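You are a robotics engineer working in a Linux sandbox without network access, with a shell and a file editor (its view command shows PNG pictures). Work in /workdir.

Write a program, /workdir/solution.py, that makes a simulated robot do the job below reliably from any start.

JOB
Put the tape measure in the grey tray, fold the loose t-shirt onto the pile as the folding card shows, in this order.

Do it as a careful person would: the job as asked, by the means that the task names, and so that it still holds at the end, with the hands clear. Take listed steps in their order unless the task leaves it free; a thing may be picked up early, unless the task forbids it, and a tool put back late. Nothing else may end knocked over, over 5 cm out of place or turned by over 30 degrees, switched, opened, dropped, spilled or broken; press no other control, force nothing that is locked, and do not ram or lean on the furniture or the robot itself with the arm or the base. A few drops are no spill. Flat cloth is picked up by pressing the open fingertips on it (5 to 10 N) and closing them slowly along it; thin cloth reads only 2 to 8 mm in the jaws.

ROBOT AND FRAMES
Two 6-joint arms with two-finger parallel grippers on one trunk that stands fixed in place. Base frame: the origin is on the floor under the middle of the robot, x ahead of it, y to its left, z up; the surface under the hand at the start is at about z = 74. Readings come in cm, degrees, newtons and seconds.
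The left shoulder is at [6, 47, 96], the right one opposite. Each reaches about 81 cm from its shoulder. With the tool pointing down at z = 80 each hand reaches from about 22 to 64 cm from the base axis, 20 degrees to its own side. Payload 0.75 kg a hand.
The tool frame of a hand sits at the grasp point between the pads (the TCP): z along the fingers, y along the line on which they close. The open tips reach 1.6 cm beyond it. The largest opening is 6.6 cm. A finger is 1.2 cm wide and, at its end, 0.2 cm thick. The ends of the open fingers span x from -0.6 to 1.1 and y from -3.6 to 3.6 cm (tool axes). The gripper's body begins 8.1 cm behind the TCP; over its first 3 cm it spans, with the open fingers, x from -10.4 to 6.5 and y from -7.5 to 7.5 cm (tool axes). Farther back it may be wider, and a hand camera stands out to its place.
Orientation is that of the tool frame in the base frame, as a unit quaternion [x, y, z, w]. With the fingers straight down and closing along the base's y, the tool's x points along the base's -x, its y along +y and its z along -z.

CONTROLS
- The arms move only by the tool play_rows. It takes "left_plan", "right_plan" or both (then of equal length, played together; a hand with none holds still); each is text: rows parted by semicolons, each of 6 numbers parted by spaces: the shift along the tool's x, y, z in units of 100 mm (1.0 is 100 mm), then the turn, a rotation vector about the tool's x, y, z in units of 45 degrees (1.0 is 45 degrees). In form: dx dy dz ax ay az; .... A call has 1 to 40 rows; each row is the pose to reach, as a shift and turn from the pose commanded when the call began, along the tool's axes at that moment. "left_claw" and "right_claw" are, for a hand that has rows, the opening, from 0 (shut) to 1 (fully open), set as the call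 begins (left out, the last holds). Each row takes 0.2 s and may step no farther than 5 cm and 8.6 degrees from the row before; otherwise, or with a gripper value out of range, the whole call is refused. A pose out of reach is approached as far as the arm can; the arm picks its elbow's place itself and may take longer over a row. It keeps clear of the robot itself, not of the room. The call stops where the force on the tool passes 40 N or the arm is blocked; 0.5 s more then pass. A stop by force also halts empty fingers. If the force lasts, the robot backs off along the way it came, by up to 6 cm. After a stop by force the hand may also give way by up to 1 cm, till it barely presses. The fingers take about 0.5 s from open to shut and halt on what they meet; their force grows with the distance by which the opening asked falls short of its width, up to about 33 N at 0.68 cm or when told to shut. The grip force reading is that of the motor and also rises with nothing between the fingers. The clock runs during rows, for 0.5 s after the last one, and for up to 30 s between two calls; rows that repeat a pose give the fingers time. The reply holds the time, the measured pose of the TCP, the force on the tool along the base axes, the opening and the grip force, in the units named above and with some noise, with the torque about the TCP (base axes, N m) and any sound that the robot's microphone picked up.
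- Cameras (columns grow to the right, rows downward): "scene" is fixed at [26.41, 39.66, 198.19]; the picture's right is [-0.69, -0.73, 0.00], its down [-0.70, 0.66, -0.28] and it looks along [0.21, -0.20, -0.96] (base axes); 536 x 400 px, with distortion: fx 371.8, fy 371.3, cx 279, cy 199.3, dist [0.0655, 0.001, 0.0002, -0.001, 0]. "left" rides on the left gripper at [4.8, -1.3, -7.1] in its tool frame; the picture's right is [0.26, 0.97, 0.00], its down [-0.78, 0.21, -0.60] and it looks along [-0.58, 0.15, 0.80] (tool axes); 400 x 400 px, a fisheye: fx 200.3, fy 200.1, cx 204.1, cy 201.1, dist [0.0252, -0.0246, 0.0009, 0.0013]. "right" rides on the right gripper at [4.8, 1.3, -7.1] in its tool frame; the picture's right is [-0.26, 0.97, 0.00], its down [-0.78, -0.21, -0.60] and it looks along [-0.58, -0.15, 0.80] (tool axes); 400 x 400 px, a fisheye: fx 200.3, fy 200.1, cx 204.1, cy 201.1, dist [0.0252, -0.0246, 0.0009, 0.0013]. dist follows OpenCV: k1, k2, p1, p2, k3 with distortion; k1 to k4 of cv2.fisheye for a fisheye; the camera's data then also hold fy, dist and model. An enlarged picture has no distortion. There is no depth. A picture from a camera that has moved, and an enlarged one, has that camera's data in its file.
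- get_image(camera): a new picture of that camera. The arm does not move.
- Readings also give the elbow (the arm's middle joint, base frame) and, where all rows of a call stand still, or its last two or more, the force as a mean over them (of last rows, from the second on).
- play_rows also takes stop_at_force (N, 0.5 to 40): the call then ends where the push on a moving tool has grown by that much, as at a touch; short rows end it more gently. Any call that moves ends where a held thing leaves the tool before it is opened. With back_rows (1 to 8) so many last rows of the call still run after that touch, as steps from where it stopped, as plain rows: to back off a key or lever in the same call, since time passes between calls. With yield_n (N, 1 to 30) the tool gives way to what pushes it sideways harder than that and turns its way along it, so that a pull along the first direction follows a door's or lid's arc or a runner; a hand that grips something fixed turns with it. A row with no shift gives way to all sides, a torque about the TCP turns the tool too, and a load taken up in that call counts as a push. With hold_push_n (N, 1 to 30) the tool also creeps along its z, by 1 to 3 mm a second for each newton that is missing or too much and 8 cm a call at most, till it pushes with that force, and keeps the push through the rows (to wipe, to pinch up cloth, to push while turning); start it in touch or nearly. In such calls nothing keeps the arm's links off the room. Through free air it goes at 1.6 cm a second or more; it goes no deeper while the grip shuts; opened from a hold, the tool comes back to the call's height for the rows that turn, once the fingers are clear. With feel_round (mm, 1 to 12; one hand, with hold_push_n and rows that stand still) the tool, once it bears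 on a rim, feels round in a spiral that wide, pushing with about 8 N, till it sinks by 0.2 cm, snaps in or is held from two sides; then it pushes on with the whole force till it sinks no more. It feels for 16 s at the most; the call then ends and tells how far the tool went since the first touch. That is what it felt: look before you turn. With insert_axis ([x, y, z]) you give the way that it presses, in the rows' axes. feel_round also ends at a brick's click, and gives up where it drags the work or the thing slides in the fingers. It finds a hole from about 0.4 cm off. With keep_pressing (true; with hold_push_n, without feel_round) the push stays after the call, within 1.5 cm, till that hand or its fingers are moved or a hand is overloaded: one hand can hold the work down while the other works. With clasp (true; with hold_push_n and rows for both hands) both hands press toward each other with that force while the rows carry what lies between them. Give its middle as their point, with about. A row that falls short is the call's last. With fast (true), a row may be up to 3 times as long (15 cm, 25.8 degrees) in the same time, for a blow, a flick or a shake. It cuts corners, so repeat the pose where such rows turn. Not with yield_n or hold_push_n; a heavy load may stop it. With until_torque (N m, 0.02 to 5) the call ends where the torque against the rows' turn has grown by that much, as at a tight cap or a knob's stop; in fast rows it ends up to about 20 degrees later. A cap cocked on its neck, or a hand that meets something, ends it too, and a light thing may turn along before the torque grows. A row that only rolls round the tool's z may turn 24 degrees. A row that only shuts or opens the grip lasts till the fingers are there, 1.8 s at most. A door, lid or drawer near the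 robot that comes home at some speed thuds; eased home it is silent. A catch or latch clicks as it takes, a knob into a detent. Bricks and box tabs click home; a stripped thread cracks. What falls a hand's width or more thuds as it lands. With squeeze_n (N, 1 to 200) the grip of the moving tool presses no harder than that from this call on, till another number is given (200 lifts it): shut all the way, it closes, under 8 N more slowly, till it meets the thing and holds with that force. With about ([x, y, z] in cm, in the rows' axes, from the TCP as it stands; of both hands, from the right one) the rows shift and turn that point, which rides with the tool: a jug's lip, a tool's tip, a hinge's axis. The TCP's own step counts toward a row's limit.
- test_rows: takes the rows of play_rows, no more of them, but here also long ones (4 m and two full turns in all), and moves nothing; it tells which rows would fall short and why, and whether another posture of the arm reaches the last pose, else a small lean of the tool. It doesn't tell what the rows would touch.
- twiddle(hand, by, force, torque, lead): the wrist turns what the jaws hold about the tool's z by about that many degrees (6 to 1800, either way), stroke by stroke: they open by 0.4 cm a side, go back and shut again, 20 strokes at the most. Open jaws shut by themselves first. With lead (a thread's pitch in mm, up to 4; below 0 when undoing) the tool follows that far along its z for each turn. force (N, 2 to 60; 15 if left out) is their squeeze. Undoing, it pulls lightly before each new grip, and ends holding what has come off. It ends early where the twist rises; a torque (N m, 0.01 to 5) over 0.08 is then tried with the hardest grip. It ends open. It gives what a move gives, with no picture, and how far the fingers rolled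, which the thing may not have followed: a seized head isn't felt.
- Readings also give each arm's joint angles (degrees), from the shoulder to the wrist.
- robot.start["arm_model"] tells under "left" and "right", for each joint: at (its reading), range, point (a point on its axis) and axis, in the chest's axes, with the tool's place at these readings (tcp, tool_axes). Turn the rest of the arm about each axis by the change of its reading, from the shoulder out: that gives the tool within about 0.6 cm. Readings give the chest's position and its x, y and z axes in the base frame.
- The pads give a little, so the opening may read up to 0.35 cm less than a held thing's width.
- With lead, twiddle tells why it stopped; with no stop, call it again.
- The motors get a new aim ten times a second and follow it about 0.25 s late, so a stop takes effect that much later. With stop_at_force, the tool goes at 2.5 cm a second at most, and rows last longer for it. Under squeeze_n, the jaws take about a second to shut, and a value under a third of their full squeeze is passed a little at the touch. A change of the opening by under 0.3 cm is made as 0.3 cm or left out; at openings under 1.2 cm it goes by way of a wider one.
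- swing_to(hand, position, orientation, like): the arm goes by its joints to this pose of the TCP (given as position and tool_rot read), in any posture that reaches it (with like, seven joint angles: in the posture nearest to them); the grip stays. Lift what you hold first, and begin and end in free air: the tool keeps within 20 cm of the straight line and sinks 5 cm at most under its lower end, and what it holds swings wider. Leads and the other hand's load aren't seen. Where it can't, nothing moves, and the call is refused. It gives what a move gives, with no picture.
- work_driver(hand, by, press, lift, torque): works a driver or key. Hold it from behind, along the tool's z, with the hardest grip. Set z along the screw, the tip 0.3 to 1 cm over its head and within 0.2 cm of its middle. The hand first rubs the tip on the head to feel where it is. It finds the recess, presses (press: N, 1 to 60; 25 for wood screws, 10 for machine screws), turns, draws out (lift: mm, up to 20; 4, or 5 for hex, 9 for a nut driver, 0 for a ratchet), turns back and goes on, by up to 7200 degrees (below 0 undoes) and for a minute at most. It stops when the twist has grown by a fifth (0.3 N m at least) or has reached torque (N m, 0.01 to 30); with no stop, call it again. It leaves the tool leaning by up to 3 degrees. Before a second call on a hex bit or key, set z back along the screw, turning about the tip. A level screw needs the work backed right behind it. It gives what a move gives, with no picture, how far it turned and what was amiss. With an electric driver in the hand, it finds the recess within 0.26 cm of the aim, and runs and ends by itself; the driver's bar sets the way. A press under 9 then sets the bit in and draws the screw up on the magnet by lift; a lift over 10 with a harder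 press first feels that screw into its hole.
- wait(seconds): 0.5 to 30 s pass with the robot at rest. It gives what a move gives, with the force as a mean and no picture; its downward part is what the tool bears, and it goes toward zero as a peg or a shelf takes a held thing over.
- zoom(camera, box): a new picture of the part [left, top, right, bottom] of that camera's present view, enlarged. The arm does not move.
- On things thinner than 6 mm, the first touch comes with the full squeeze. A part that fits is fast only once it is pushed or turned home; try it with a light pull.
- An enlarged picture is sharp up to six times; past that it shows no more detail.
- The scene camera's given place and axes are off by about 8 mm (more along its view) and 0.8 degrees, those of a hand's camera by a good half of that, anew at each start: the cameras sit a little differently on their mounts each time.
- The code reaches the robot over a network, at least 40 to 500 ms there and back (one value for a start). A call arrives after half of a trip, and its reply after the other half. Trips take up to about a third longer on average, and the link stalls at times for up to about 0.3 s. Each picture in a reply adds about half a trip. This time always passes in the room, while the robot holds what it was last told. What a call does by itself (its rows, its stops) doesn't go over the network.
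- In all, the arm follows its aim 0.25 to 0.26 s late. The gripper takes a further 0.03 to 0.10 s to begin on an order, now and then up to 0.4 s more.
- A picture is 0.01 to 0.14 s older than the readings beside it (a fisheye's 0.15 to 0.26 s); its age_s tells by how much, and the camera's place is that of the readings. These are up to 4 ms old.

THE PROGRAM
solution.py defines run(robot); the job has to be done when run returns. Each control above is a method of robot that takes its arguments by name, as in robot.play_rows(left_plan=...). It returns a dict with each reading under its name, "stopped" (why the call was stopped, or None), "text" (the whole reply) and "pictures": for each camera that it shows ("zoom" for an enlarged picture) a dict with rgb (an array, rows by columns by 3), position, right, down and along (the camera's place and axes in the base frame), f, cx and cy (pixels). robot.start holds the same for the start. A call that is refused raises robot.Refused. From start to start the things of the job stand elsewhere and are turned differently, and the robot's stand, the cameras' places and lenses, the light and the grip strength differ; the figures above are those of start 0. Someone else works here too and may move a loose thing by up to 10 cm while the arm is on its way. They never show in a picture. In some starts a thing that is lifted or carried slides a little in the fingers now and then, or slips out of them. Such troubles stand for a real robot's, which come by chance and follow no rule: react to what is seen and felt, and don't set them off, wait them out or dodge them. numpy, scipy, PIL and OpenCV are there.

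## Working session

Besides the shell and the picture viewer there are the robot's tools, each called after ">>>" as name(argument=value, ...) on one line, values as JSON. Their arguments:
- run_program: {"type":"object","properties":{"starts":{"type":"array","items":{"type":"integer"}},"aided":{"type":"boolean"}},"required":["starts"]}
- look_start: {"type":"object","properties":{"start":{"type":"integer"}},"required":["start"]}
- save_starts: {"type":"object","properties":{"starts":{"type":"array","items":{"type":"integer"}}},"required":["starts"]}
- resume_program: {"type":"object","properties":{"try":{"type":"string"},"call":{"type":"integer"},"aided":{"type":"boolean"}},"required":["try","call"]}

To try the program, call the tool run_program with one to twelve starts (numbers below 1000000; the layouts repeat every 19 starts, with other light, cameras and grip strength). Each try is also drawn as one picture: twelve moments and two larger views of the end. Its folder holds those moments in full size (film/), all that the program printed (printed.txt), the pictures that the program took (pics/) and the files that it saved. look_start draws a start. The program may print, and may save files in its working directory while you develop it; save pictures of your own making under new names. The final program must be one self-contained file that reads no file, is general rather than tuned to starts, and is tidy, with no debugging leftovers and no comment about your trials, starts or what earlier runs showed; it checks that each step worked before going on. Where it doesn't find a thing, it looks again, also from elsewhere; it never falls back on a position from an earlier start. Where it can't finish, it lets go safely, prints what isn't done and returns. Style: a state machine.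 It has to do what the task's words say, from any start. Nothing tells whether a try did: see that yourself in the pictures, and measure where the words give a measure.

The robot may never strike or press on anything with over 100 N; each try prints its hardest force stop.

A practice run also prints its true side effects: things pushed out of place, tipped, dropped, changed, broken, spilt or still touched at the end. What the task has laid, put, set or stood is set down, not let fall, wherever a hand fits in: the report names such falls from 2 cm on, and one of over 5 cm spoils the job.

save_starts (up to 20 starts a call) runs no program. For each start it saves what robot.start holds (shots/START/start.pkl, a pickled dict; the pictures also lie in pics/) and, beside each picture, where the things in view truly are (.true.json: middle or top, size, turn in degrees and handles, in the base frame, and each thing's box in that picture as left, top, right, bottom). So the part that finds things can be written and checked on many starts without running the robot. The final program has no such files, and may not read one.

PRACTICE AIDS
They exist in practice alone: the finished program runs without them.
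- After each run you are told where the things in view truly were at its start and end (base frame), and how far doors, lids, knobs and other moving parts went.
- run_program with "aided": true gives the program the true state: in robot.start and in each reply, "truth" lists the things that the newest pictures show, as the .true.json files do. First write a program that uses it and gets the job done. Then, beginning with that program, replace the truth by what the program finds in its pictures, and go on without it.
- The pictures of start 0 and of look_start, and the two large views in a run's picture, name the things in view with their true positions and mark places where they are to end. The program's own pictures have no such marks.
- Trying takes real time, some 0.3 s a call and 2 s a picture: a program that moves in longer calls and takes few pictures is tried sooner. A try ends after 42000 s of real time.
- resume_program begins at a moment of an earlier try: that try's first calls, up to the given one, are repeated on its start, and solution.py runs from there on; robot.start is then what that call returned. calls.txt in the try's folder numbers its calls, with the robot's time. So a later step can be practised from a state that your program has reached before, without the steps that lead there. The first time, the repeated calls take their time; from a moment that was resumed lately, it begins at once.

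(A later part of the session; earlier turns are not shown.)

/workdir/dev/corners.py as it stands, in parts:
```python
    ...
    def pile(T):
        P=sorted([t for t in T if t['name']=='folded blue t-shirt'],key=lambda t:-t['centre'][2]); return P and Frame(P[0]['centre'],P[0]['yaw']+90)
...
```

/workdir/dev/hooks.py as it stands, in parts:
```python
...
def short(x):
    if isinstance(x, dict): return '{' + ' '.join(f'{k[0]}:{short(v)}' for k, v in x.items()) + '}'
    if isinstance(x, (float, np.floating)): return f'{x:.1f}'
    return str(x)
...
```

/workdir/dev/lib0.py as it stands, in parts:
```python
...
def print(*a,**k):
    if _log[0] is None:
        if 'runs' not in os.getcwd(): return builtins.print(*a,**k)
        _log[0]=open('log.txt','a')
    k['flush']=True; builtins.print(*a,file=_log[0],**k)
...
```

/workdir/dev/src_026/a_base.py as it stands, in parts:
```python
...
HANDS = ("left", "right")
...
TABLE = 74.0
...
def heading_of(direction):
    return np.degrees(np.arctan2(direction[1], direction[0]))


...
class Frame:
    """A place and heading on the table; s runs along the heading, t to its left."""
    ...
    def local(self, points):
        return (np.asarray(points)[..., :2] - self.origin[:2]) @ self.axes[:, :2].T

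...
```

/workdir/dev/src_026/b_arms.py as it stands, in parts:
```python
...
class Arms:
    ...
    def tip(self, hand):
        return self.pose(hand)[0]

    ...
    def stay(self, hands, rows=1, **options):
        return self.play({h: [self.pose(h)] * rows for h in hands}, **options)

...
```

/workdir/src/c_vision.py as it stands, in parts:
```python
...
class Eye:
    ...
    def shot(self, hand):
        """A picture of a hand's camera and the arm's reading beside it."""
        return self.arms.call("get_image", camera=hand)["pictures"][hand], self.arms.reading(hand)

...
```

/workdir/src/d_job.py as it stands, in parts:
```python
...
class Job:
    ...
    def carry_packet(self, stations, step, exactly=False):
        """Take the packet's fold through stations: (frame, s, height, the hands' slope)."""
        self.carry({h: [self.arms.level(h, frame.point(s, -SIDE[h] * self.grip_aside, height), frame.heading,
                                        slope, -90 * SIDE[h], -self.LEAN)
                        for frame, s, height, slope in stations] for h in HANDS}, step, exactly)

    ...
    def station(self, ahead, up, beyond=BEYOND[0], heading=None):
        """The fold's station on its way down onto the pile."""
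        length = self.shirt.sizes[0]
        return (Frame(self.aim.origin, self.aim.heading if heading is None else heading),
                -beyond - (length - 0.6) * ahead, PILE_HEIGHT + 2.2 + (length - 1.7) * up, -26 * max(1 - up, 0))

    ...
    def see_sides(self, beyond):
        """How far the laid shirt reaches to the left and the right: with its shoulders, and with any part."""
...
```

```bash
cd /workdir; python3 - <<'E'
import pickle,glob,numpy as np,re
np.set_printoptions(precision=1,suppress=True,linewidth=200)
def T(d,n): return [t for t in d['truth'] or [] if t['name']==n]
def ax(h): h=np.radians(h); return np.array([[np.cos(h),np.sin(h)],[-np.sin(h),np.cos(h)]])
rows=[]
for run in ('023','024','025'):
 for D in sorted(glob.glob(f'runs/{run}_start*')):
  try:
   log=open(D+'/log.txt').read()
   seen=re.findall(r'seen \[(.*?)\] (\S+) \[(.*?)\]',log)
   strips=[s for s in seen if len(s[2].split())==3]
   out=[D[5:]]
   out.append(strips[-1][2])
   vals=[]
   for tag,s in (('swing_strip',strips[-1]),('fold_hem',[s for s in seen if len(s[2].split())==2][-3] if 0 else None),):
    fs=sorted(glob.glob(D+f'/v*_{tag}.pkl'))
    t=T(pickle.load(open(fs[-1],'rb')),'blue t-shirt')
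    if s is None: s=seen[seen.index(strips[-1])+1]; out.append(s[2])
    C=np.array(t[0]['own_corners']); L=(C[:2,:2]-np.array(s[0].split(),float)[:2])@ax(float(s[1])).T
    out.append(' '.join('(%4.1f %4.1f %3.1f)'%(l[0],-l[1],z-74) for l,z in zip(L,C[:,2])))
   m=re.findall(r'hem \[(.*?)\]',log); out.append(m[0] if m else '')
   d=pickle.load(open(D+'/v99_stacked.pkl','rb')); t=T(d,'blue t-shirt')[0]; p=T(d,'folded blue t-shirt')[0]
   C=np.array(t['own_corners']); L=(C[:,:2]-p['centre'][:2])@ax(p['yaw']+90).T
   out.append('| '+' '.join('(%4.1f %5.1f %4.1f)'%(*l,z-78.2) for l,z in zip(L[:2],C[:,2])))
   print(*out)
  except Exception as e: print(D,repr(e))
E
cat runs/025_start80/log.txt | cut -c1-220 | sed -n '/== fold_near/,/== shift/p'
```

```text
023_start55 13.1 18.2 41.  ( 1.2 -2.6 0.6) ( 2.0 -0.0 1.8) 20.8 17.7 ( 7.0  1.3 0.8) ( 6.3 -3.8 1.5)  | ( 7.6   3.6  1.9) ( 8.7  -7.1  1.0)
023_start56 13.1 16.8 42.2 ( 1.4 -2.3 0.6) ( 2.8  1.3 1.8) 20.5 17.2 ( 6.6  1.4 1.5) ( 5.2 -1.8 1.4)  | ( 6.1   5.7  0.4) ( 4.0  -9.1  1.1)
023_start57 13.  16.6 41.1 ( 0.7 -0.0 0.7) ( 2.9  2.9 1.8) 20.6 16.  (11.4  2.7 0.1) ( 9.6 -2.1 0.4)  | ( 7.9   4.7  0.1) ( 8.2  -1.3  1.1)
023_start58 12.4 17.8 41.  ( 0.7 -2.0 0.6) ( 2.9  2.3 2.0) 20.3 17.  (10.5 -0.1 0.8) ( 9.3  3.8 0.4)  | ( 9.3   5.9  0.6) ( 9.1  -0.9  0.6)
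023_start59 12.8 17.6 41.6 (-0.3 -0.4 0.5) ( 2.2  1.6 3.1) 20.8 18.6 ( 7.1  1.7 0.6) ( 3.7 -3.1 1.6)  | ( 7.6   4.9  1.0) ( 5.4  -4.8  0.4)
023_start60 13.9 17.3 41.6 ( 0.8 -1.1 0.6) ( 2.0  0.1 2.3) 20.7 16.9 ( 8.4  1.5 0.3) ( 6.4 -2.4 0.9)  | ( 4.8   9.2  0.5) ( 1.9  -5.8  0.7)
023_start61 13.6 17.5 41.2 ( 1.2 -2.1 1.5) ( 1.3 -0.6 2.0) 20.4 17.4 (10.5  3.5 0.3) (10.3 -4.9 0.5)  | (10.8   3.9  0.5) ( 5.5  -8.5  1.1)
023_start62 14.2 17.8 41.5 ( 0.6 -0.1 0.7) ( 2.4  0.5 2.0) 20.4 18.1 (10.6  3.2 0.6) ( 9.9 -5.0 0.7)  | ( 7.7   5.5  1.0) ( 6.7  -4.9  2.3)
023_start63 12.8 18.3 41.5 ( 1.1 -1.9 0.6) ( 2.8  1.5 1.8) 20.8 17.6 ( 9.3  2.3 0.4) ( 9.2 -5.8 0.7)  | ( 8.7   4.3  0.4) ( 6.9  -6.7  1.0)
023_start64 13.2 18.  41.8 ( 0.9 -2.8 0.6) ( 0.9 -0.5 1.9) 20.8 17.2 (10.6  0.9 0.5) ( 9.0 -2.8 0.4)  | ( 7.9   5.1  0.5) ( 7.1  -7.7  1.0)
023_start65 13.8 17.5 41.4 ( 0.5 -1.6 0.7) ( 1.9 -0.6 2.0) 20.5 17.  ( 7.6  0.7 0.6) ( 6.6 -2.0 0.6)  | ( 7.8   4.7  1.0) ( 5.3  -5.0  0.6)
023_start66 14.7 17.4 41.4 ( 0.1 -0.8 0.6) ( 0.7 -0.8 2.0) 20.4 17.9 ( 5.9 -0.6 0.7) ( 7.9 -4.4 0.6)  | ( 8.3   5.6  0.8) ( 2.6  -8.9  0.4)
024_start67 13.7 15.7 41.7 ( 0.1 -1.0 0.7) ( 1.3 -0.7 1.9) 21.1 17.1 (11.2  3.7 0.4) ( 9.2 -5.2 1.5)  | ( 9.0   0.8  1.7) (10.2  -4.1  1.0)
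024_start68 13.4 17.8 41.7 (-0.5 -0.8 1.4) ( 2.4  1.5 2.2) 20.6 17.1 (10.7  3.8 0.9) ( 7.8 -5.1 0.8)  | ( 8.0  10.7 -1.3) ( 6.6  -3.8  0.8)
024_start69 13.1 17.2 40.9 (-0.3 -2.3 0.7) ( 2.0  0.1 2.2) 19.7 17.2 (10.0  2.4 0.5) ( 7.8 -3.5 1.0)  | ( 7.9   4.6  1.0) ( 8.6  -4.2  0.7)
024_start70 13.2 17.1 41.1 ( 1.5 -3.3 0.6) ( 1.8 -0.7 2.0) 20.5 17.1 ( 9.5  2.7 0.4) ( 9.5 -3.8 0.6)  | ( 8.2   3.0  1.5) ( 8.0  -2.5  1.9)
024_start71 12.8 17.7 41.1 ( 0.2 -2.4 0.8) ( 1.7 -1.1 1.5) 20.4 17.7 (11.1  2.8 0.5) ( 8.9 -4.8 1.7)  | (11.7   5.9  0.8) ( 9.0  -5.9  0.5)
024_start72 10.9 18.8 41.4 ( 0.6 -3.7 1.4) ( 2.4 -1.1 2.3) 20.5 16.8 ( 9.7 -3.3 0.9) ( 8.6 -2.5 0.6)  | ( 6.9   1.1  0.4) ( 6.3  -3.2  0.8)
024_start73 13.7 16.3 41.2 ( 0.3 -1.7 0.7) ( 1.1  0.7 2.0) 20.5 16.7 ( 9.4  2.3 0.9) ( 9.4 -3.9 0.5)  | ( 8.3   2.1  1.5) ( 6.5  -6.4  0.8)
024_start74 12.7 17.6 41.  ( 1.8 -1.9 0.6) ( 1.9  1.1 2.2) 21.  17.8 ( 9.3  3.8 1.1) ( 9.5 -4.3 0.8)  | ( 7.2   6.2  0.9) ( 8.3  -5.5  0.6)
024_start75 13.6 15.9 41.2 ( 0.8 -1.5 0.7) ( 2.2  0.5 2.0) 20.4 16.4 (10.7  2.4 0.5) ( 9.9 -5.8 0.7)  | ( 8.6   3.1  0.5) ( 9.5  -5.8  0.8)
024_start76 12.9 16.8 40.9 ( 1.0 -1.1 0.7) ( 2.5  1.2 1.8) 20.6 16.8 (11.3  3.2 1.3) ( 8.3 -4.6 0.7)  | ( 6.9   3.0  0.4) ( 6.0  -3.9  0.4)
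024_start77 13.4 16.1 42.7 ( 0.6 -1.2 0.7) ( 1.8  1.2 2.4) 19.9 17.6 (11.4  3.8 -0.1) ( 7.7 -4.4 0.7)  | (10.0   2.8  0.4) ( 7.9  -4.6  0.8)
024_start78 13.4 16.3 41.7 ( 0.8 -1.8 0.6) ( 1.2 -0.8 2.0) 19.6 17.9 ( 9.6  3.0 1.0) ( 8.8 -4.9 0.6)  | ( 8.3   5.2  0.7) ( 7.1  -5.0  1.3)
025_start79 13.1 17.  41.2 ( 1.5 -2.7 0.6) ( 0.7 -0.3 2.3) 20.1 17.5 (10.8  2.6 0.5) (10.0 -4.9 0.6)  5.2 -5.6 | ( 8.3   4.0  0.1) ( 6.0  -6.4  0.9)
025_start80 14.3 16.3 41.1 ( 0.7 -0.9 0.7) ( 0.6  1.4 2.0) 20.8 17.4 (10.6  3.0 0.5) ( 8.0 -3.3 1.5)  2.  -4.7 | ( 8.4   3.4  0.7) ( 7.6  -4.7  0.5)
025_start81 13.9 16.2 41.1 ( 1.5 -1.6 0.6) ( 1.4 -0.1 2.2) 19.9 17.5 ( 8.4  0.9 0.9) ( 9.5 -6.6 0.8)  5.  -3.9 | ( 7.6   3.8  1.3) ( 7.6  -5.7  0.6)
025_start82 12.7 18.  41.4 ( 0.7 -2.1 0.6) ( 1.4  1.9 1.7) 21.  18.3 ( 9.3  3.7 0.4) ( 9.7 -3.2 0.6)  5.  -5.4 | ( 7.7   4.1  1.4) ( 6.8  -7.0  1.5)
025_start83 12.5 17.3 41.7 ( 1.2 -2.9 0.6) ( 2.0  1.1 1.9) 20.6 16.9 ( 9.4  1.4 0.4) ( 8.7 -3.5 0.6)  5.5 -5.3 | ( 8.2   5.6  0.6) ( 7.0  -6.0  1.0)
025_start84 11.8 17.7 41.6 ( 1.4 -3.5 0.7) ( 4.0  2.3 1.5) 20.4 17.1 ( 9.4  2.4 0.4) ( 8.7 -5.4 1.6)  5.3 -4.9 | ( 6.2   7.1  0.9) ( 7.0  -3.8  0.9)
025_start85 13.6 16.  41.5 ( 0.4 -2.2 0.6) (-0.1 -0.7 1.9) 20.9 17.3 ( 9.9  3.4 1.5) ( 9.8 -5.7 0.7)  3.5 -5.5 | ( 9.0   3.9  0.9) ( 7.4  -6.1  1.2)
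025_start86 13.  17.4 41.6 ( 0.4 -1.4 0.6) ( 2.4  1.9 1.6) 20.5 17.3 ( 8.8  2.7 0.6) ( 8.3 -2.4 0.6)  6.8 -4.  | ( 7.9   7.5  0.1) ( 7.1  -5.0  0.4)
025_start87 13.6 16.9 41.7 ( 0.6 -1.9 0.7) ( 0.6  0.2 2.1) 20.7 17.3 ( 7.9  1.3 0.5) ( 9.2 -3.1 0.7)  3.7 -4.2 | ( 7.9   4.2  0.3) ( 6.7  -4.8  1.1)
025_start88 13.5 18.  41.3 ( 0.7 -2.2 0.6) ( 1.1 -1.3 2.4) 20.6 18.1 (10.1  3.6 0.6) ( 9.1 -3.7 0.4)  4.2 -5.2 | ( 7.8   4.6  0.6) ( 6.5  -6.2  0.8)
025_start89 13.2 17.1 41.5 ( 0.7 -2.9 0.6) ( 1.5  1.1 2.3) 20.9 16.8 (10.4  3.1 0.3) ( 8.8 -3.9 0.6)  7.9 -4.9 | ( 8.5   6.1  0.4) ( 7.4  -7.4  1.1)
025_start90 13.9 17.1 41.2 ( 0.9 -2.9 0.6) ( 1.1 -0.2 2.1) 20.5 17.9 ( 9.1  1.3 1.1) ( 8.9 -6.3 1.0)  4.9 -4.9 | ( 7.8   5.3  0.4) ( 7.7  -5.0  1.6)
== fold_near_side #51 t=86.6 real=948
  #55 pressed | l [32.2 20.7 74.4] F[-4  3  8] w4.46 | r [ 42.3 -12.6  74.2] F[-8 -7 14] w4.59
  #56 closed | l [32.3 20.6 74.4] F[-1  1 11] w0.24 | r [ 42.6 -12.5  74.2] F[-3 -4  9] w0.24
  #56 pinched {l:[35.4 23.1] r:[ 1.5 15.6]} | l [32.3 20.6 74.4] F[-1  1 11] w0.24 | r [ 42.6 -12.5  74.2] F[-3 -4  9] w0.24
  #58 folded | l [55.6 23.4 75.9] F[-14   3   3] w0.22 | r [ 56.6 -11.1  76.3] F[-8 -3  2] w0.24
  seen [ 55.6 -13.7  74. ] 94.1 [14.7 16.6 41.8] | centre=[54.3,9.6,74.8] corners=[[49.5,-14.1,74.4],[62.5,-12.4,74.2],[60.8,28.7,75.1],[46.8,30.3,74.2]] top_z=78.7 lies_open=0.44 neck=[52.0,29.0,74.2]
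== swing_strip #62 t=109.0 real=1382
  #67 slid | l [36.   4.5 74.8] F[-4  9  7] w5.02 | r [54.3 -3.4 74.7] F[-10  -6   9] w5.02
  seen [64.1 -0.3 74. ] 178.8 [14.3 16.3 41.1] | centre=[41.8,0.3,74.7] corners=[[64.1,-7.1,74.5],[64.2,6.3,75.2],[23.8,8.7,75.0],[20.9,-5.3,74.2]] top_z=78.6 lies_open=0.43 neck=[22.7,-0.2,74.2]
== fold_hem #70 t=125.6 real=1794
  #76 scooped | l [61.9  4.  75.8] F[-12   6   4] w0.35 | r [61.7 -3.9 75.4] F[-2 -1  3] w0.35
  #79 folded | l [26.5  5.9 78.3] F[-3  3  3] w0.35 | r [26.4 -4.5 78.1] F[-3 -4  5] w0.35
  seen [32.7  0.6 74. ] 177.7 [20.8 17.4] | centre=[33.2,0.4,75.4] corners=[[43.2,-7.1,75.5],[42.8,7.1,76.9],[23.3,9.5,77.2],[20.9,-5.3,74.2]] top_z=78.2 lies_open=0.24 neck=[22.7,-0.2,74.2]
== shift_packet #83 t=149.0 real=2249
```

```bash
cd /workdir; cat runs/030_start94/log.txt | cut -c1-200; cat dev/rear.py; python3 dev/rear.py runs/030_start94; ls runs/030_start94 runs/030_start94/film; cat dev/replay.py
```

```text
== lift_packet #105 t=172.8 real=0
  seen [32.6 -5.7 74. ] 180.0 [20.5 17.5] | centre=[32.6,-6.4,75.3] corners=[[20.1,-11.8,74.3],[42.4,-14.1,75.3],[42.0,1.5,74.9],[22.9,2.5,76.5]] top_z=78.5 lies_open=0.25 neck=[21.8,-6.3,74.2]
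  #111 closed | l [42.5 -1.6 75.5] F[ 0  0 10] w0.5 | r [ 42.1 -10.4  75.8] F[-5 -2  9] w0.62
  #111 pinched -10.3 5.1 | l [42.5 -1.6 75.5] F[ 0  0 10] w0.5 | r [ 42.1 -10.4  75.8] F[-5 -2  9] w0.62
== lay_packet #112 t=182.0 real=141
  #114 over | l [ 56.   18.8 101.7] F[-17   1  -2] w0.46 | r [ 52.8   9.3 101.6] F[-10  -8  -2] w0.57
  #116 laid | l [38.4 24.6 83.5] F[ 8 -3 -4] w0.43 | r [35.5 14.8 83.4] F[2 5 2] w0.57
== align_packet #116 t=190.2 real=327
  shoulders [ 8.7  9.1 11.3  9.1]
  true pile [ 1.1 -0.4] 0.0 neck [13.2 -2.4] hem [10.1 -5.7]
  #120 steered -3.3 | l [37.  24.8 83.6] F[ 7 -3 -6] w0.43 | r [33.4 15.3 83.6] F[ -4 -16   2] w0.57
  shoulders [ 9.1  9.8 11.4  9.8]
  true pile [ 1.1 -0.4] 0.0 neck [12.8 -3.1] hem [10.5 -6.5]
  #124 steered -5.6 | l [36.  25.2 83.6] F[ 6 -2 -4] w0.43 | r [32.  15.9 83.5] F[1 4 1] w0.57
  shoulders [ 8.8 10.2 11.2 10.2]
  true pile [ 1.1 -0.4] 0.0 neck [12.  -3.7] hem [10.4 -7.1]
== lay_packet #126 t=195.3 real=455
  #128 over | l [ 55.8  17.9 101.7] F[-17   2  -1] w0.43 | r [ 52.3   8.6 101.9] F[-6 -6 -5] w0.56
  #130 laid | l [38.4 24.3 83.3] F[ 7 -2 -4] w0.42 | r [35.3 14.6 83.2] F[1 6 1] w0.56
== align_packet #130 t=203.5 real=620
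  shoulders [ 8.2 10.8 11.2 10.8]
  true pile [ 1.1 -0.4] 0.0 neck [13.  -4.4] hem [ 9.7 -8.8]
  #134 steered -2.0 | l [36.8 24.9 83.6] F[ 3 -2 -2] w0.42 | r [33.4 15.4 83.6] F[ -4 -16   0] w0.56
  shoulders [ 8.7 10.8 11.4 10.8]
  true pile [ 1.1 -0.4] 0.0 neck [12.8 -4. ] hem [10.3 -8.8]
  #138 steered -2.4 | l [35.7 25.4 83.7] F[ 7 -2 -4] w0.42 | r [32.3 15.9 83.6] F[0 1 1] w0.56
  shoulders [ 8.9 10.9 11.4 10.9]
  true pile [ 1.1 -0.4] 0.0 neck [11.9 -3.9] hem [10.1 -8.9]
== lay_packet #140 t=208.7 real=753
  #142 over | l [ 55.8  18.  101.8] F[-17   1  -2] w0.42 | r [ 52.4   8.6 101.4] F[ 0  1 -4] w0.55
  #144 laid | l [38.6 24.4 83.4] F[ 6 -4 -3] w0.42 | r [35.3 14.8 83.8] F[1 3 3] w0.56
== align_packet #144 t=217.0 real=917
  shoulders [ 7.6  4.5 11.2 11.3]
  true pile [ 1.1 -0.4] 0.0 neck [13.2 -6.1] hem [ 9.8 -9.1]
  #148 steered -1.1 | l [36.8 25.  83.6] F[ 6 -3 -4] w0.42 | r [33.6 15.3 83.1] F[-1 -5  0] w0.56
  shoulders [ 8.4  9.4 11.3 11.3]
  true pile [ 1.1 -0.4] 0.0 neck [12.8 -5.1] hem [ 9.9 -8.9]
  #152 steered -0.3 | l [35.5 25.4 83.7] F[ 6 -3 -4] w0.42 | r [32.4 15.6 82.8] F[ 1  2 -4] w0.56
  shoulders [ 9.1 10.7 11.3 11.2]
  true pile [ 1.1 -0.4] 0.0 neck [12.1 -4.2] hem [10.1 -8.9]
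  #155 lowered | l [34.7 25.8 81.1] F[1 0 2] w0.42 | r [31.1 16.6 82.2] F[ -3 -16   0] w0.55
== check_stack #157 t=226.5 real=1134
  beyond [1.6 1.9]
== return_pile #161 t=232.4 real=1145
end {'tape': 'the tape measure is not in the tray'} 232.4 1145
"""rear.py DIR... : rear views at each stage of laying, and the final overhead"""
exec(open('/workdir/dev/replay.py').read())
def rear(P,pile,tag,s0=7):
    k=14; out=[]
    for h in HANDS:
        t=np.arange(14,2,-1/k) if h=='left' else np.arange(-2,-14,-1/k); t,z=np.meshgrid(t,np.arange(10,-1,-1/k))
        pts=pile.point(s0,0)+t[...,None]*pile.axes[1]+z[...,None]*UP
        im=cv2.remap(P[h]['rgb'],project(P[h],pts).astype(np.float32),None,cv2.INTER_CUBIC)[:,:,::-1].copy()
        im=cv2.convertScaleAbs(im,alpha=1.3)
        for m,c in((9.45,(0,0,255)),(10.95,(0,200,255))):
            x=int((14-m)*k) if h=='left' else int((m-2)*k); cv2.line(im,(x,0),(x,12),c,1); cv2.line(im,(x,140),(x,160),c,1)
        out.append(im)
    im=np.hstack(out); cv2.putText(im,tag,(130,14),0,.5,(0,0,0),1); return cv2.copyMakeBorder(im,0,4,0,6,0)
if __name__=='__main__':
  ims=[]
  for D in sys.argv[1:]:
    L,R=(sorted(glob.glob(f'/workdir/runs/{D}/h*_align_packet_{h}.pkl')) for h in HANDS)
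    for i,(l,r) in enumerate(zip(L,R)):
        l,r=(pickle.load(open(f,'rb')) for f in (l,r)); ims.append(rear({'left':l['pic'],'right':r['pic']},Frame(*l['pile']),f'{D[:3]} {i//3}.{i%3}'))
  sheet(ims,3,'/tmp/m2.png')
runs/030_start94:
calls.txt
film
film.png
h02_align_packet_left.pkl
h03_align_packet_right.pkl
h04_align_packet_left.pkl
h05_align_packet_right.pkl
h06_align_packet_left.pkl
h07_align_packet_right.pkl
h08_align_packet_left.pkl
h09_align_packet_right.pkl
h10_align_packet_left.pkl
h11_align_packet_right.pkl
h12_align_packet_left.pkl
h13_align_packet_right.pkl
h14_align_packet_left.pkl
h15_align_packet_right.pkl
h16_align_packet_left.pkl
h17_align_packet_right.pkl
h18_align_packet_left.pkl
h19_align_packet_right.pkl
log.txt
pics
printed.txt
s105_lift_packet.pkl
s112_lay_packet.pkl
s116_align_packet.pkl
s126_lay_packet.pkl
s130_align_packet.pkl
s140_lay_packet.pkl
s144_align_packet.pkl
s157_check_stack.pkl
s161_return_pile.pkl
solution.py
v01_lift_packet.pkl
v01_lift_packet.png
v99_stacked.pkl

runs/030_start94/film:
00_0s.png
01_17s.png
02_33s.png
03_53s.png
04_73s.png
05_92s.png
06_105s.png
07_124s.png
08_154s.png
09_182s.png
10_202s.png
11_233s.png
"""Offline view of an unaided try: rebuilds the readings from the pictures' camera data and calibrates."""
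import pickle,glob,json,os,sys,numpy as np
exec(''.join(open(f'/workdir/src/{f}.py').read() for f in ('a_base','b_arms','c_vision','d_job')))
np.set_printoptions(precision=2,suppress=True,linewidth=200)
class Try:
    def __init__(s,run,n):
        s.dir=f'/workdir/runs/{run}_start{n}'; s.n=n
        class R: start=pickle.load(open(f'/workdir/shots/{n}/start.pkl','rb'))
        s.arms=Arms(R); s.eye=Eye(s.arms); s.mount={}
        for h in HANDS:
            tip,tool,q=s.arms.reading(h); c=R.start['pictures'][h]
            s.mount[h]=tool.inv().apply(np.array(c['position'])-tip), tool.inv()*Rotation.from_matrix(camera_axes(c).T)
        s.files=[os.path.basename(f)[:-4] for f in sorted(glob.glob(s.dir+'/pics/*.png'))][3:]
    def shot(s,f):
        p=json.load(open(f'{s.dir}/pics/{f}.json')); p={k:np.array(v) if isinstance(v,list) else v for k,v in p.items()}
        p['rgb']=cv2.imread(f'{s.dir}/pics/{f}.png')[:,:,::-1].copy(); h=f[4:]
        if h=='zoom': return 'scene',p,None
        off,rot=s.mount[h]; tool=Rotation.from_matrix(camera_axes(p).T)*rot.inv(); tip=p['position']-tool.apply(off)
        return h,p,(tip,tool,s.arms.angles(h,tip,tool))
    def pic(s,f): return s.eye.placed(*s.shot(f))
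    def shots(s): return [s.shot(f) for f in s.files[:9]]
    def calibrate(s,fresh=False):
        f=s.dir+'/calib.pkl'
        if fresh or not os.path.exists(f):
            shots=s.shots(); s.first=find_spread_shirt(shots[0][1]); m=s.eye.calibrate(s.first,shots)
            pickle.dump((m,s.arms.joint_error,s.arms.offset,s.eye.mount_error),open(f,'wb'))
        m,s.arms.joint_error,s.arms.offset,s.eye.mount_error=pickle.load(open(f,'rb')); return m
def overhead(pic,F,k=12,r=16,z=5.3):
    s,t=np.meshgrid(np.arange(r,-r,-1/k),np.arange(r,-r,-1/k),indexing='ij')
    return cv2.remap(pic['rgb'],project(pic,F.origin+np.dstack([s,t])@F.axes+UP*z).astype(np.float32),None,cv2.INTER_CUBIC)[:,:,::-1].copy()
def sheet(ims,cols=4,out='/tmp/m.png'):
    ims=list(ims)
    while len(ims)%cols: ims.append(np.zeros_like(ims[0]))
    cv2.imwrite(out,np.vstack([np.hstack(ims[i:i+cols]) for i in range(0,len(ims),cols)]))
def stack(T,x,y,yaw,k=12):
    F=Frame((x,y),yaw+90); im=overhead(T.pic([f for f in T.files if 'left' in f][-1]),F,k)
    for m,c in((0,(0,0,255)),(1.5,(0,200,255))):
        cv2.rectangle(im,(int((16-9.45-m)*k),int((16-11.45-m)*k)),(int((16+9.45+m)*k),int((16+11.45+m)*k)),c,1)
    cv2.putText(im,str(T.n),(3,14),0,.5,(0,0,0)); return imTraceback (most recent call last):
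  File "/workdir/dev/rear.py", line 20, in <module>
    sheet(ims,3,'/tmp/m2.png')
    ~~~~~^^^^^^^^^^^^^^^^^^^^^
  File "<string>", line 34, in sheet
    return _nx.concatenate(arrs, 0, dtype=dtype, casting=casting)
           ~~~~~~~~~~~~~~~^^^^^^^^^^^^^^^^^^^^^^^^^^^^^^^^^^^^^^^
ValueError: need at least one array to concatenate
```

View /tmp/m2.png

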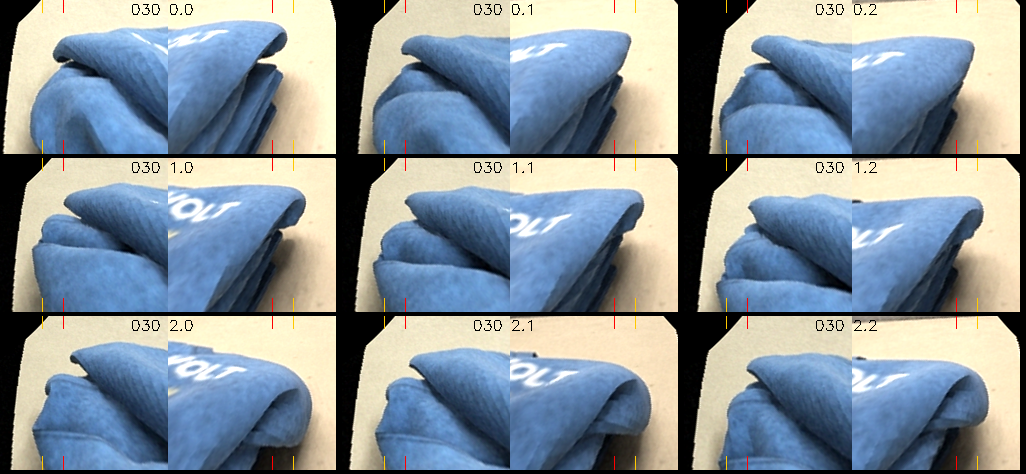

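```bash
cd /workdir; python3 - <<'E'
import pickle,glob,numpy as np
d=pickle.load(open('runs/030_start94/v01_lift_packet.pkl','rb'))
for t in d['truth']:
    if t['name']=='blue t-shirt': print(t)
E
ls runs/026_start94/pics | grep png | tr '\n' ' '; ls runs/026_start91/pics | grep png | tr '\n' ' '; cat dev/pics.py
```

```text
{'name': 'blue t-shirt', 'centre': [32.6, -6.4, 75.3], 'corners': [[20.1, -11.8, 74.3], [42.4, -14.1, 75.3], [42.0, 1.5, 74.9], [22.9, 2.5, 76.5]], 'top_z': 78.5, 'own_corners': [[23.2, -3.1, 74.6], [23.1, -11.8, 75.3], [27.8, -1.3, 75.1], [29.2, -13.4, 75.1]], 'lies_open': 0.25, 'neck': [21.8, -6.3, 74.2]}
000_left.png 000_right.png 000_scene.png 002_zoom.png 006_left.png 007_right.png 010_left.png 011_right.png 015_left.png 016_right.png 020_left.png 021_right.png 025_right.png 031_right.png 044_right.png 046_zoom.png 063_zoom.png 077_zoom.png 087_zoom.png 103_zoom.png 113_zoom.png 116_left.png 126_left.png 129_zoom.png 141_left.png 142_right.png 146_left.png 147_right.png 150_left.png 151_right.png 157_left.png 158_right.png 161_left.png 162_right.png 165_left.png 166_right.png 172_left.png 173_right.png 176_left.png 177_right.png 180_left.png 181_right.png 189_left.png 192_left.png 195_left.png 204_left.png 208_right.png 000_left.png 000_right.png 000_scene.png 002_zoom.png 006_left.png 007_right.png 011_left.png 012_right.png 015_left.png 016_right.png 020_left.png 022_right.png 026_right.png 032_right.png 046_right.png 049_zoom.png 066_zoom.png 080_zoom.png 090_zoom.png 106_zoom.png 115_zoom.png 119_left.png 129_left.png 132_zoom.png 144_left.png 145_right.png 149_left.png 150_right.png 153_left.png 154_right.png 160_left.png 161_right.png 164_left.png 165_right.png 168_left.png 169_right.png 175_zoom.png 178_right.png 180_zoom.png 184_left.png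 186_zoom.png 189_right.png 191_zoom.png 195_left.png 200_left.png 209_left.png 212_right.png """pics.py RUN_DIR first [last] : montage of a try's pictures"""
import cv2,glob,sys,os,numpy as np
S=int(os.environ.get('S',375)); C=int(os.environ.get('C',4))
lo=int(sys.argv[2]); hi=int(sys.argv[3]) if len(sys.argv)>3 else 999
fs=[f for f in sorted(glob.glob(f'/workdir/runs/{sys.argv[1]}/pics/*.png')) if lo<=int(f.split('/')[-1][:3])<=hi]
ims=[]
for f in fs:
    im=cv2.imread(f); k=S/max(im.shape[:2]); im=cv2.resize(im,None,fx=k,fy=k,interpolation=cv2.INTER_AREA); o=np.zeros((S,S,3),np.uint8); o[:im.shape[0],:im.shape[1]]=im[:S,:S]; cv2.putText(o,f.split('/')[-1],(3,14),0,.5,(0,0,255)); ims.append(o)
while len(ims)%C: ims.append(ims[0]*0)
cv2.imwrite(os.environ.get('O','/tmp/m.png'),np.vstack([np.hstack(ims[i:i+C]) for i in range(0,len(ims),C)]))
```

```bash
cd /workdir; cat dev/build.sh; cat > dev/v_31.py <<'E'
class J(DevJob):
    RESUME = '/workdir/dev/r94.pkl'
    def peek(self, tag):
        self.eye.tag = 'hang'
        self.eye.shot('left'); a = self.arms
        l, r = a.tip('left'), a.tip('right'); F = Frame((l + r) / 2, heading_of(l - r) - 90)
        S = [t for t in a.truth or [] if t['name'] == 'blue t-shirt']
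        if S: log('  peek', tag, a.state['clock'], 'hands z', short((l + r)[2] / 2), *[np.r_[F.local(c), c[2] - (l + r)[2] / 2] for c in S[0]['own_corners'] + [S[0]['neck']]])
    def lay_packet(self):
        first, *others = (self.station(*shares) for shares in self.DESCENT)
        self.peek('start')
        for i, st in enumerate(self.approach):
            self.carry_packet([st], 4.0); self.peek(f'a{i}')
        self.arms.stay(HANDS, 5); self.peek('wait')
        self.carry_packet([first], 4.0, exactly=True); self.peek('over')
        self.eye.shot('right')
        for i, st in enumerate(others[:3]):
            self.carry_packet([st], 3.5); self.peek(f'd{i}')
        return None
def make(robot): return J(robot)
E
dev/build.sh dev/v_31.py
```

```text
#!/bin/bash
# build.sh [extra files...] : without arguments the final program
cd /workdir
if [ $# = 0 ]; then cat src/a_base.py src/b_arms.py src/c_vision.py src/d_job.py src/e_run.py | grep -v '^ *self\.note(' > solution.py
else cat src/a_base.py src/b_arms.py src/c_vision.py src/d_job.py dev/hooks.py "$@" > solution.py; fi
```

>>> resume_program(try="026_start94", call=105, aided=true)

```text
start 94: the program ran to its end; ended at 195 s after 24 calls; force stops 0; side effects: works pile was pushed out of place; works tee is still touched; picture: runs/031_start94/film.png
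truly, at the start (base frame, cm): tape measure middle [31.7, -23.5, 74.9], turned -62.0 degrees; works tray top [48.3, -25.2, 74.4], turned -83.0 degrees; blue t-shirt middle [49.1, 9.1, 74.2], its own corners (two of the hem, then the upper outer ends) [[24.3, 23.2, 74.2], [27.8, -9.9, 74.2], [63.2, -14.8, 74.3], [57.9, 35.4, 74.3]], the middle of its top edge [69.3, 11.2, 74.2], 100% lying open; grey tray middle [48.3, -25.2, 75.0], turned -83.0 degrees
truly, at the end (base frame, cm): tape measure middle [48.5, -25.0, 75.3], turned -49.0 degrees; works tray top [48.3, -25.2, 74.4], turned -83.0 degrees; blue t-shirt middle [46.3, 16.9, 83.4], its own corners (two of the hem, then the upper outer ends) [[54.8, 21.8, 77.7], [50.8, 10.0, 78.4], [50.8, 20.9, 80.1], [51.0, 11.2, 80.0]], the middle of its top edge [54.3, 14.0, 75.8], 17% lying open; folded blue t-shirt middle [42.0, 17.9, 77.1], turned -108.0 degrees; folded blue t-shirt middle [41.8, 18.4, 75.0], turned -111.0 degrees; grey tray middle [48.3, -25.2, 75.0], turned -83.0 degrees
Not done: the tape measure is not in the tray; the t-shirt does not lie neatly folded on the pile
```

```bash
cd /workdir; cat runs/031_start94/log.txt | cut -c1-220; python3 dev/pics.py 031_start94 1
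```

```text
== lift_packet #105 t=172.8 real=0
  seen [32.6 -5.7 74. ] 180.0 [20.5 17.5] | centre=[32.6,-6.4,75.3] corners=[[20.1,-11.8,74.3],[42.4,-14.1,75.3],[42.0,1.5,74.9],[22.9,2.5,76.5]] top_z=78.5 lies_open=0.25 neck=[21.8,-6.3,74.2]
  #111 closed | l [42.3 -1.5 75.5] F[ 0  0 10] w0.48 | r [ 42.2 -10.3  75.7] F[-2 -1  9] w0.62
  #111 pinched -10.4 5.1 | l [42.3 -1.5 75.5] F[ 0  0 10] w0.48 | r [ 42.2 -10.3  75.7] F[-2 -1  9] w0.62
== lay_packet #112 t=182.1 real=97
  peek start 182.1 hands z 80.2 [-14.7   3.4  -5.5] [-15.7  -5.5  -5.2] [-10.4   4.9  -5.2] [-9.5 -7.4 -5.3] [-16.7   0.1  -6.2]
  peek a0 183.7 hands z 89.9 [ -7.8   2.5 -15.5] [ -8.5  -6.2 -15.3] [ -4.2   4.4 -13.8] [ -3.9  -7.8 -12.2] [ -9.5  -0.6 -15.7]
  peek a1 185.3 hands z 101.6 [ -1.9   4.9 -19.9] [ -1.6  -6.8 -19.8] [ -0.6   4.3 -15.3] [  0.5  -7.4 -14.2] [  1.1  -1.2 -21.2]
  peek wait 187.1 hands z 101.8 [ -1.9   5.1 -19.9] [ -1.7  -6.6 -19.9] [ -0.6   4.5 -15.3] [  0.5  -7.3 -14.4] [  1.5  -0.9 -21.3]
  peek over 190.6 hands z 102.2 [ -0.7   2.5 -20.4] [ -0.7  -4.4 -19.9] [  0.1   2.6 -15.6] [  0.2  -6.3 -14.6] [  5.   -2.5 -20.9]
  peek d0 192.1 hands z 97.8 [ -0.1   4.4 -20.5] [ -1.5  -5.  -19.5] [ -0.3   3.5 -15.2] [  1.5  -6.4 -16.1] [  3.5  -3.2 -20.9]
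  peek d1 193.3 hands z 95.9 [  4.6   7.9 -18.2] [  5.4  -4.5 -17.6] [  2.5   5.8 -14.6] [  5.9  -3.5 -15.9] [  6.2   0.7 -20.5]
  peek d2 194.8 hands z 91.6 [ 11.1   7.  -13.9] [ 10.4  -5.4 -13.2] [  7.5   5.1 -11.5] [ 10.3  -4.2 -11.6] [ 12.7  -0.6 -15.8]
end {'tape': 'the tape measure is not in the tray', 'shirt': 'the t-shirt does not lie neatly folded on the pile'} 194.8 283
```

View /tmp/m.png

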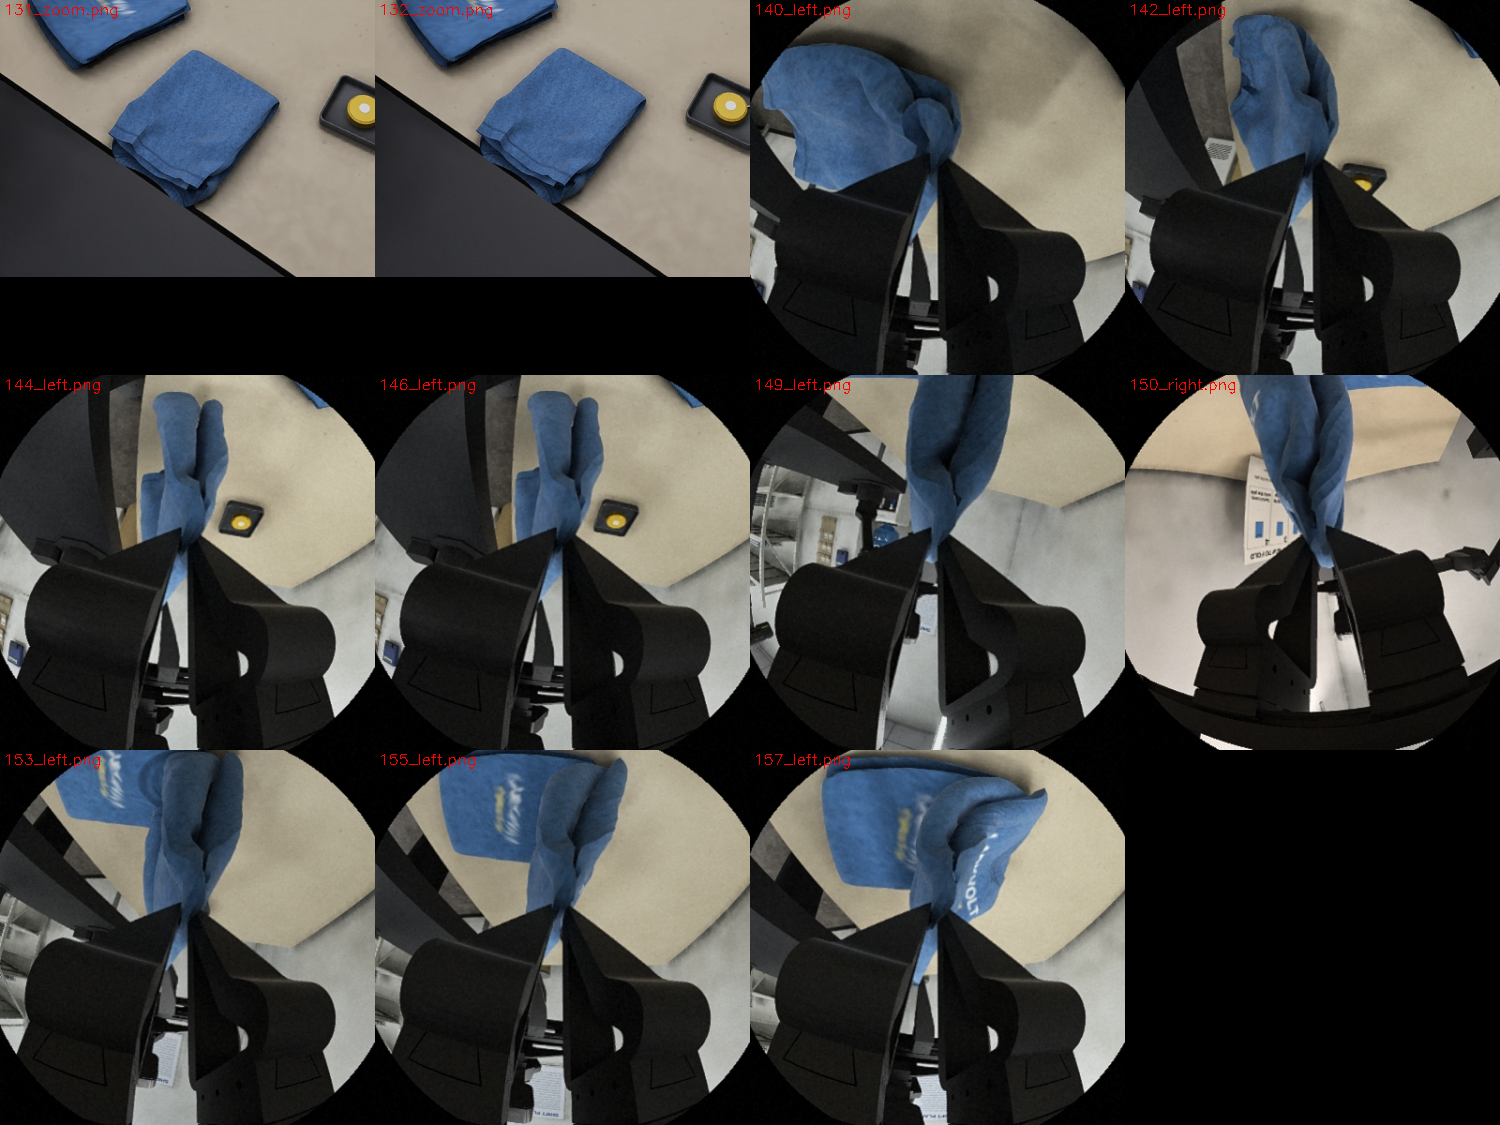

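```bash
cd /workdir; for n in 79 80 81 82 83 84 85 86 87 88 89 90; do echo "-- $n $(grep -E ' over | laid .*83| laid .*8[0-9]\.' runs/025_start$n/log.txt | sed -E 's/F\[[^]]*\]//g; s/w0[.0-9]*//g; s/ +/ /g' | tr '\n' ' ')"; grep -E 'shoulders|true pile' runs/025_start$n/log.txt | sed -E 's/ +/ /g' | paste - - | sed -n '1p;3p'; done
```

```text
-- 79  #124 over | l [ 56.1 17.7 100.6] | r [ 53.2 8.9 100.9]   #126 laid | l [39. 23. 83.5] | r [36.5 13.7 83. ]  
 shoulders [9.3 7.8 9.6 8.5]	 true pile [ 1.1 -0.2] 0.0 neck [13.1 -0.8] hem [ 5.2 -5.6]
 shoulders [9. 9.2 9.8 9.2]	 true pile [ 1.1 -0.2] 0.0 neck [11.5 -2.3] hem [ 4. -6.1]
-- 80  #113 over | l [ 56.5 17.7 102.2] | r [ 53.6 8.8 101.8]   #115 laid | l [38.9 23.9 83.4] | r [36. 14.2 82.2]  
 shoulders [6.9 9.3 9. 9.3]	 true pile [1.2 0.3] -0.0 neck [13.4 -3.5] hem [ 2. -4.7]
 shoulders [8.6 8.7 9.7 9.4]	 true pile [1.2 0.3] -0.0 neck [12.2 -1.6] hem [ 4. -3.9]
-- 81  #113 over | l [ 56.5 18.4 101.5] | r [ 53.6 8.9 101.1]   #115 laid | l [39.2 24.1 83.4] | r [36.6 14.3 83.6]  
 shoulders [8.8 7.3 9.4 8.5]	 true pile [ 0.3 -0.1] 0.2 neck [12.8 0.4] hem [ 5. -3.9]
 shoulders [8.9 8.4 9.5 9.1]	 true pile [ 0.3 -0.1] 0.2 neck [11.4 -0.9] hem [ 4. -5.4]
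-- 82  #121 over | l [ 57.6 19.2 102.3] | r [ 54.8 8.8 102.4]   #123 laid | l [39. 24.6 83.2] | r [36.4 14. 83.4]  
 shoulders [9.5 9.2 9.5 9.2]	 true pile [0.6 0.5] 0.3 neck [12.5 1.1] hem [ 5. -5.4]
 shoulders [9.5 9.5 9.6 9.5]	 true pile [0.6 0.5] 0.3 neck [9.9 0.8] hem [ 4.8 -6.1]
-- 83  #113 over | l [ 56.3 16.9 102. ] | r [ 53.8 8.8 102. ]   #115 laid | l [38.7 22.8 83.3] | r [35.9 14.6 82.8]  
 shoulders [8.5 8. 9.1 8.6]	 true pile [ 0.9 -0.1] 0.8 neck [13.2 -0.2] hem [ 5.5 -5.3]
 shoulders [9.3 9. 9.7 9.2]	 true pile [ 0.9 -0.1] 0.8 neck [11.6 -0.4] hem [ 5.7 -5.7]
-- 84  #131 over | l [ 56.5 16.3 101.8] | r [ 53.7 8.4 101.8]   #133 laid | l [38.9 22.5 83.3] | r [36.4 14.1 83.5]  
 shoulders [7.2 9.3 8.4 9.4]	 true pile [ 1.1 -0.2] -0.4 neck [13.5 -2.2] hem [ 5.3 -4.9]
 shoulders [8.9 8.8 9.1 9.7]	 true pile [ 1. -0.3] -0.4 neck [11.6 -0.2] hem [ 6.8 -4.1]
-- 85  #113 over | l [ 56.5 16.9 102.1] | r [ 53.5 8.1 101.7]   #115 laid | l [39.1 23.1 83.5] | r [36.4 13.9 83.6]  
 shoulders [7.8 8.6 9. 8.6]	 true pile [1.3 0.2] -0.1 neck [13.4 -1.9] hem [ 3.5 -5.5]
 shoulders [8.4 8.6 9.8 9.4]	 true pile [1.3 0.2] -0.1 neck [11.2 -1.4] hem [ 4.1 -5.6]
-- 86  #113 over | l [ 56.4 16.6 101.6] | r [ 53.4 7.6 101.7]   #115 laid | l [38.8 22.6 83.5] | r [35.9 13.2 82.9]  
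 shoulders [9.3 8.8 9.3 9.4]	 true pile [1.2 0.3] -0.1 neck [13.3 -1.2] hem [ 6.8 -4. ]
 shoulders [9.9 9.8 9.9 9.8]	 true pile [1.2 0.3] -0.1 neck [11.9 -1.1] hem [ 7.6 -4.4]
-- 87  #114 over | l [ 56.8 18.2 101.7] | r [ 54. 9.3 101.8]   #116 laid | l [39.3 23.8 83.4] | r [36.8 14.4 83.6]  
 shoulders [8.9 7.7 8.9 8.8]	 true pile [ 1.2 -0.4] 0.1 neck [13.6 -0.6] hem [ 3.7 -4.2]
 shoulders [8.6 8.6 9.3 9.5]	 true pile [ 1.2 -0.4] 0.1 neck [11.3 -1.4] hem [ 3.7 -5. ]
-- 88  #123 over | l [ 56.7 19.3 102.2] | r [ 53.6 10. 102.1]   #125 laid | l [38.9 25.6 83.4] | r [36.1 15.6 82.6]  
 shoulders [8.6 8.1 9.6 8.8]	 true pile [ 1.6 -0.5] 0.1 neck [13.7 -0.4] hem [ 4.2 -5.2]
 shoulders [9.2 9.2 9.4 9.4]	 true pile [ 1.6 -0.5] 0.1 neck [11.8 -1.5] hem [ 3.9 -6.6]
-- 89  #116 over | l [ 56.7 19.3 101.9] | r [ 53.7 9.6 101.9]   #118 laid | l [38.8 24.7 83.4] | r [36.1 14.8 83.2]  
 shoulders [10. 7.3 10.2 8.4]	 true pile [1. 0.] -0.1 neck [14.1 0.8] hem [ 7.9 -4.9]
 shoulders [9.5 9.1 9.9 9.1]	 true pile [1. 0.] -0.1 neck [12.2 -1.4] hem [ 6.2 -7. ]
-- 90  #113 over | l [ 56.7 18.5 101.7] | r [ 53.4 8.9 101.7]   #115 laid | l [39. 24.1 83.3] | r [36. 14.2 82.5]  
 shoulders [8.8 8.5 9.1 8.5]	 true pile [ 1.4 -0.3] 0.0 neck [13.7 -1.6] hem [ 4.9 -4.9]
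 shoulders [8.8 8.9 9.8 9.1]	 true pile [ 1.4 -0.3] 0.0 neck [12.5 -2. ] hem [ 4.7 -5.2]
```

```bash
cd /workdir; for n in 79 80 81 82 83 84 85 86 87 88 89 90; do python3 - <<E
import pickle,numpy as np
exec(open('src/a_base.py').read())
d=pickle.load(open('runs/025_start$n/v99_stacked.pkl','rb')); T=d['truth']
P=sorted([t for t in T if t['name']=='folded blue t-shirt'],key=lambda t:-t['centre'][2])[0]; S=[t for t in T if t['name']=='blue t-shirt'][0]
F=Frame(P['centre'],P['yaw']+90); np.set_printoptions(precision=1,suppress=True)
print($n,'neck',F.local(S['neck']),'corners',*[F.local(c) for c in S['corners']])
E
done
cat > dev/v_32.py <<'E'
class J(DevJob):
    RESUME = '/workdir/dev/r94.pkl'
    def hands(self, tag):
        a = self.arms; log('  hands', tag, *[np.r_[self.pile.local(a.tip(h)), a.tip(h)[2] - TABLE] for h in HANDS])
    def report(self):
        log('  sides', *self.see_sides(3.0))
        T = self.arms.truth or []; S = [t for t in T if t['name'] == 'blue t-shirt']
        if S: log('  neck', self.pile.local(S[0]['neck']), 'hem', *[np.r_[self.pile.local(c), c[2] - 78.2] for c in S[0]['own_corners'][:2]])
    def lay_packet(self):
        D = [(0.9, 1.13), (0.86, 1.0), (0.62, 0.87), (0.35, 0.6), (0.14, 0.28), (0.07, 0.17)]
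        for k in range(2):
            st = [self.station(*shares) for shares in D]
            self.carry_packet(self.approach + st[:1], 4.0, exactly=True); self.hands('over')
            self.carry_packet(st[1:3], 1.2); self.hands('down')
            self.carry_packet(st[3:], 3.5, exactly=True); self.hands('laid')
            self.report()
            self.approach = [self.station(*shares, 0) for shares in D[-2:0:-1]]
        return None
def make(robot): return J(robot)
E
dev/build.sh dev/v_32.py
```

```text
79 neck [ 9.7 -2.7] corners [ 9.1 -9.3] [9.1 7.6] [-10.2   7.1] [-11.4  -7.4]
80 neck [ 9.8 -2.4] corners [11.4 -7.5] [9.1 7.6] [-11.7   6.3] [-11.1  -7.5]
81 neck [10.3 -1.1] corners [11.4 -6.6] [9.7 7.9] [-10.8   7.3] [-11.5  -7.4]
82 neck [ 8.4 -0.2] corners [ 6.7 -9.9] [8.2 8.9] [-11.5   7.3] [-12.3  -6.9]
83 neck [ 9.9 -0.8] corners [ 9.5 -8.8] [9.6 8.5] [-11.1   7. ] [-11.6  -7.7]
84 neck [9.6 0.1] corners [ 9.2 -7.8] [8.9 8.2] [-12.2   6.7] [-11.9  -7. ]
85 neck [ 9.  -1.7] corners [ 9.8 -7.2] [9.4 7.4] [-11.    7.5] [-12.1  -7.6]
86 neck [ 9.9 -1.8] corners [ 9.4 -9.9] [9.  9.1] [-9.6  8.1] [-11.4  -7.6]
87 neck [ 9.3 -1.2] corners [10.7 -6.6] [8.4 7.8] [-10.3   7.8] [-11.5  -7.7]
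88 neck [ 9.4 -0.8] corners [10.9 -6.2] [8.2 8.7] [-11.2   7.9] [-11.9  -7.5]
89 neck [10.3 -1.6] corners [ 9.3 -9.6] [10.2  7.5] [-10.7   7. ] [-11.7  -6.6]
90 neck [10.3 -1.8] corners [11.4 -7.2] [9.8 7.3] [-10.7   7. ] [-10.7  -8.1]
```

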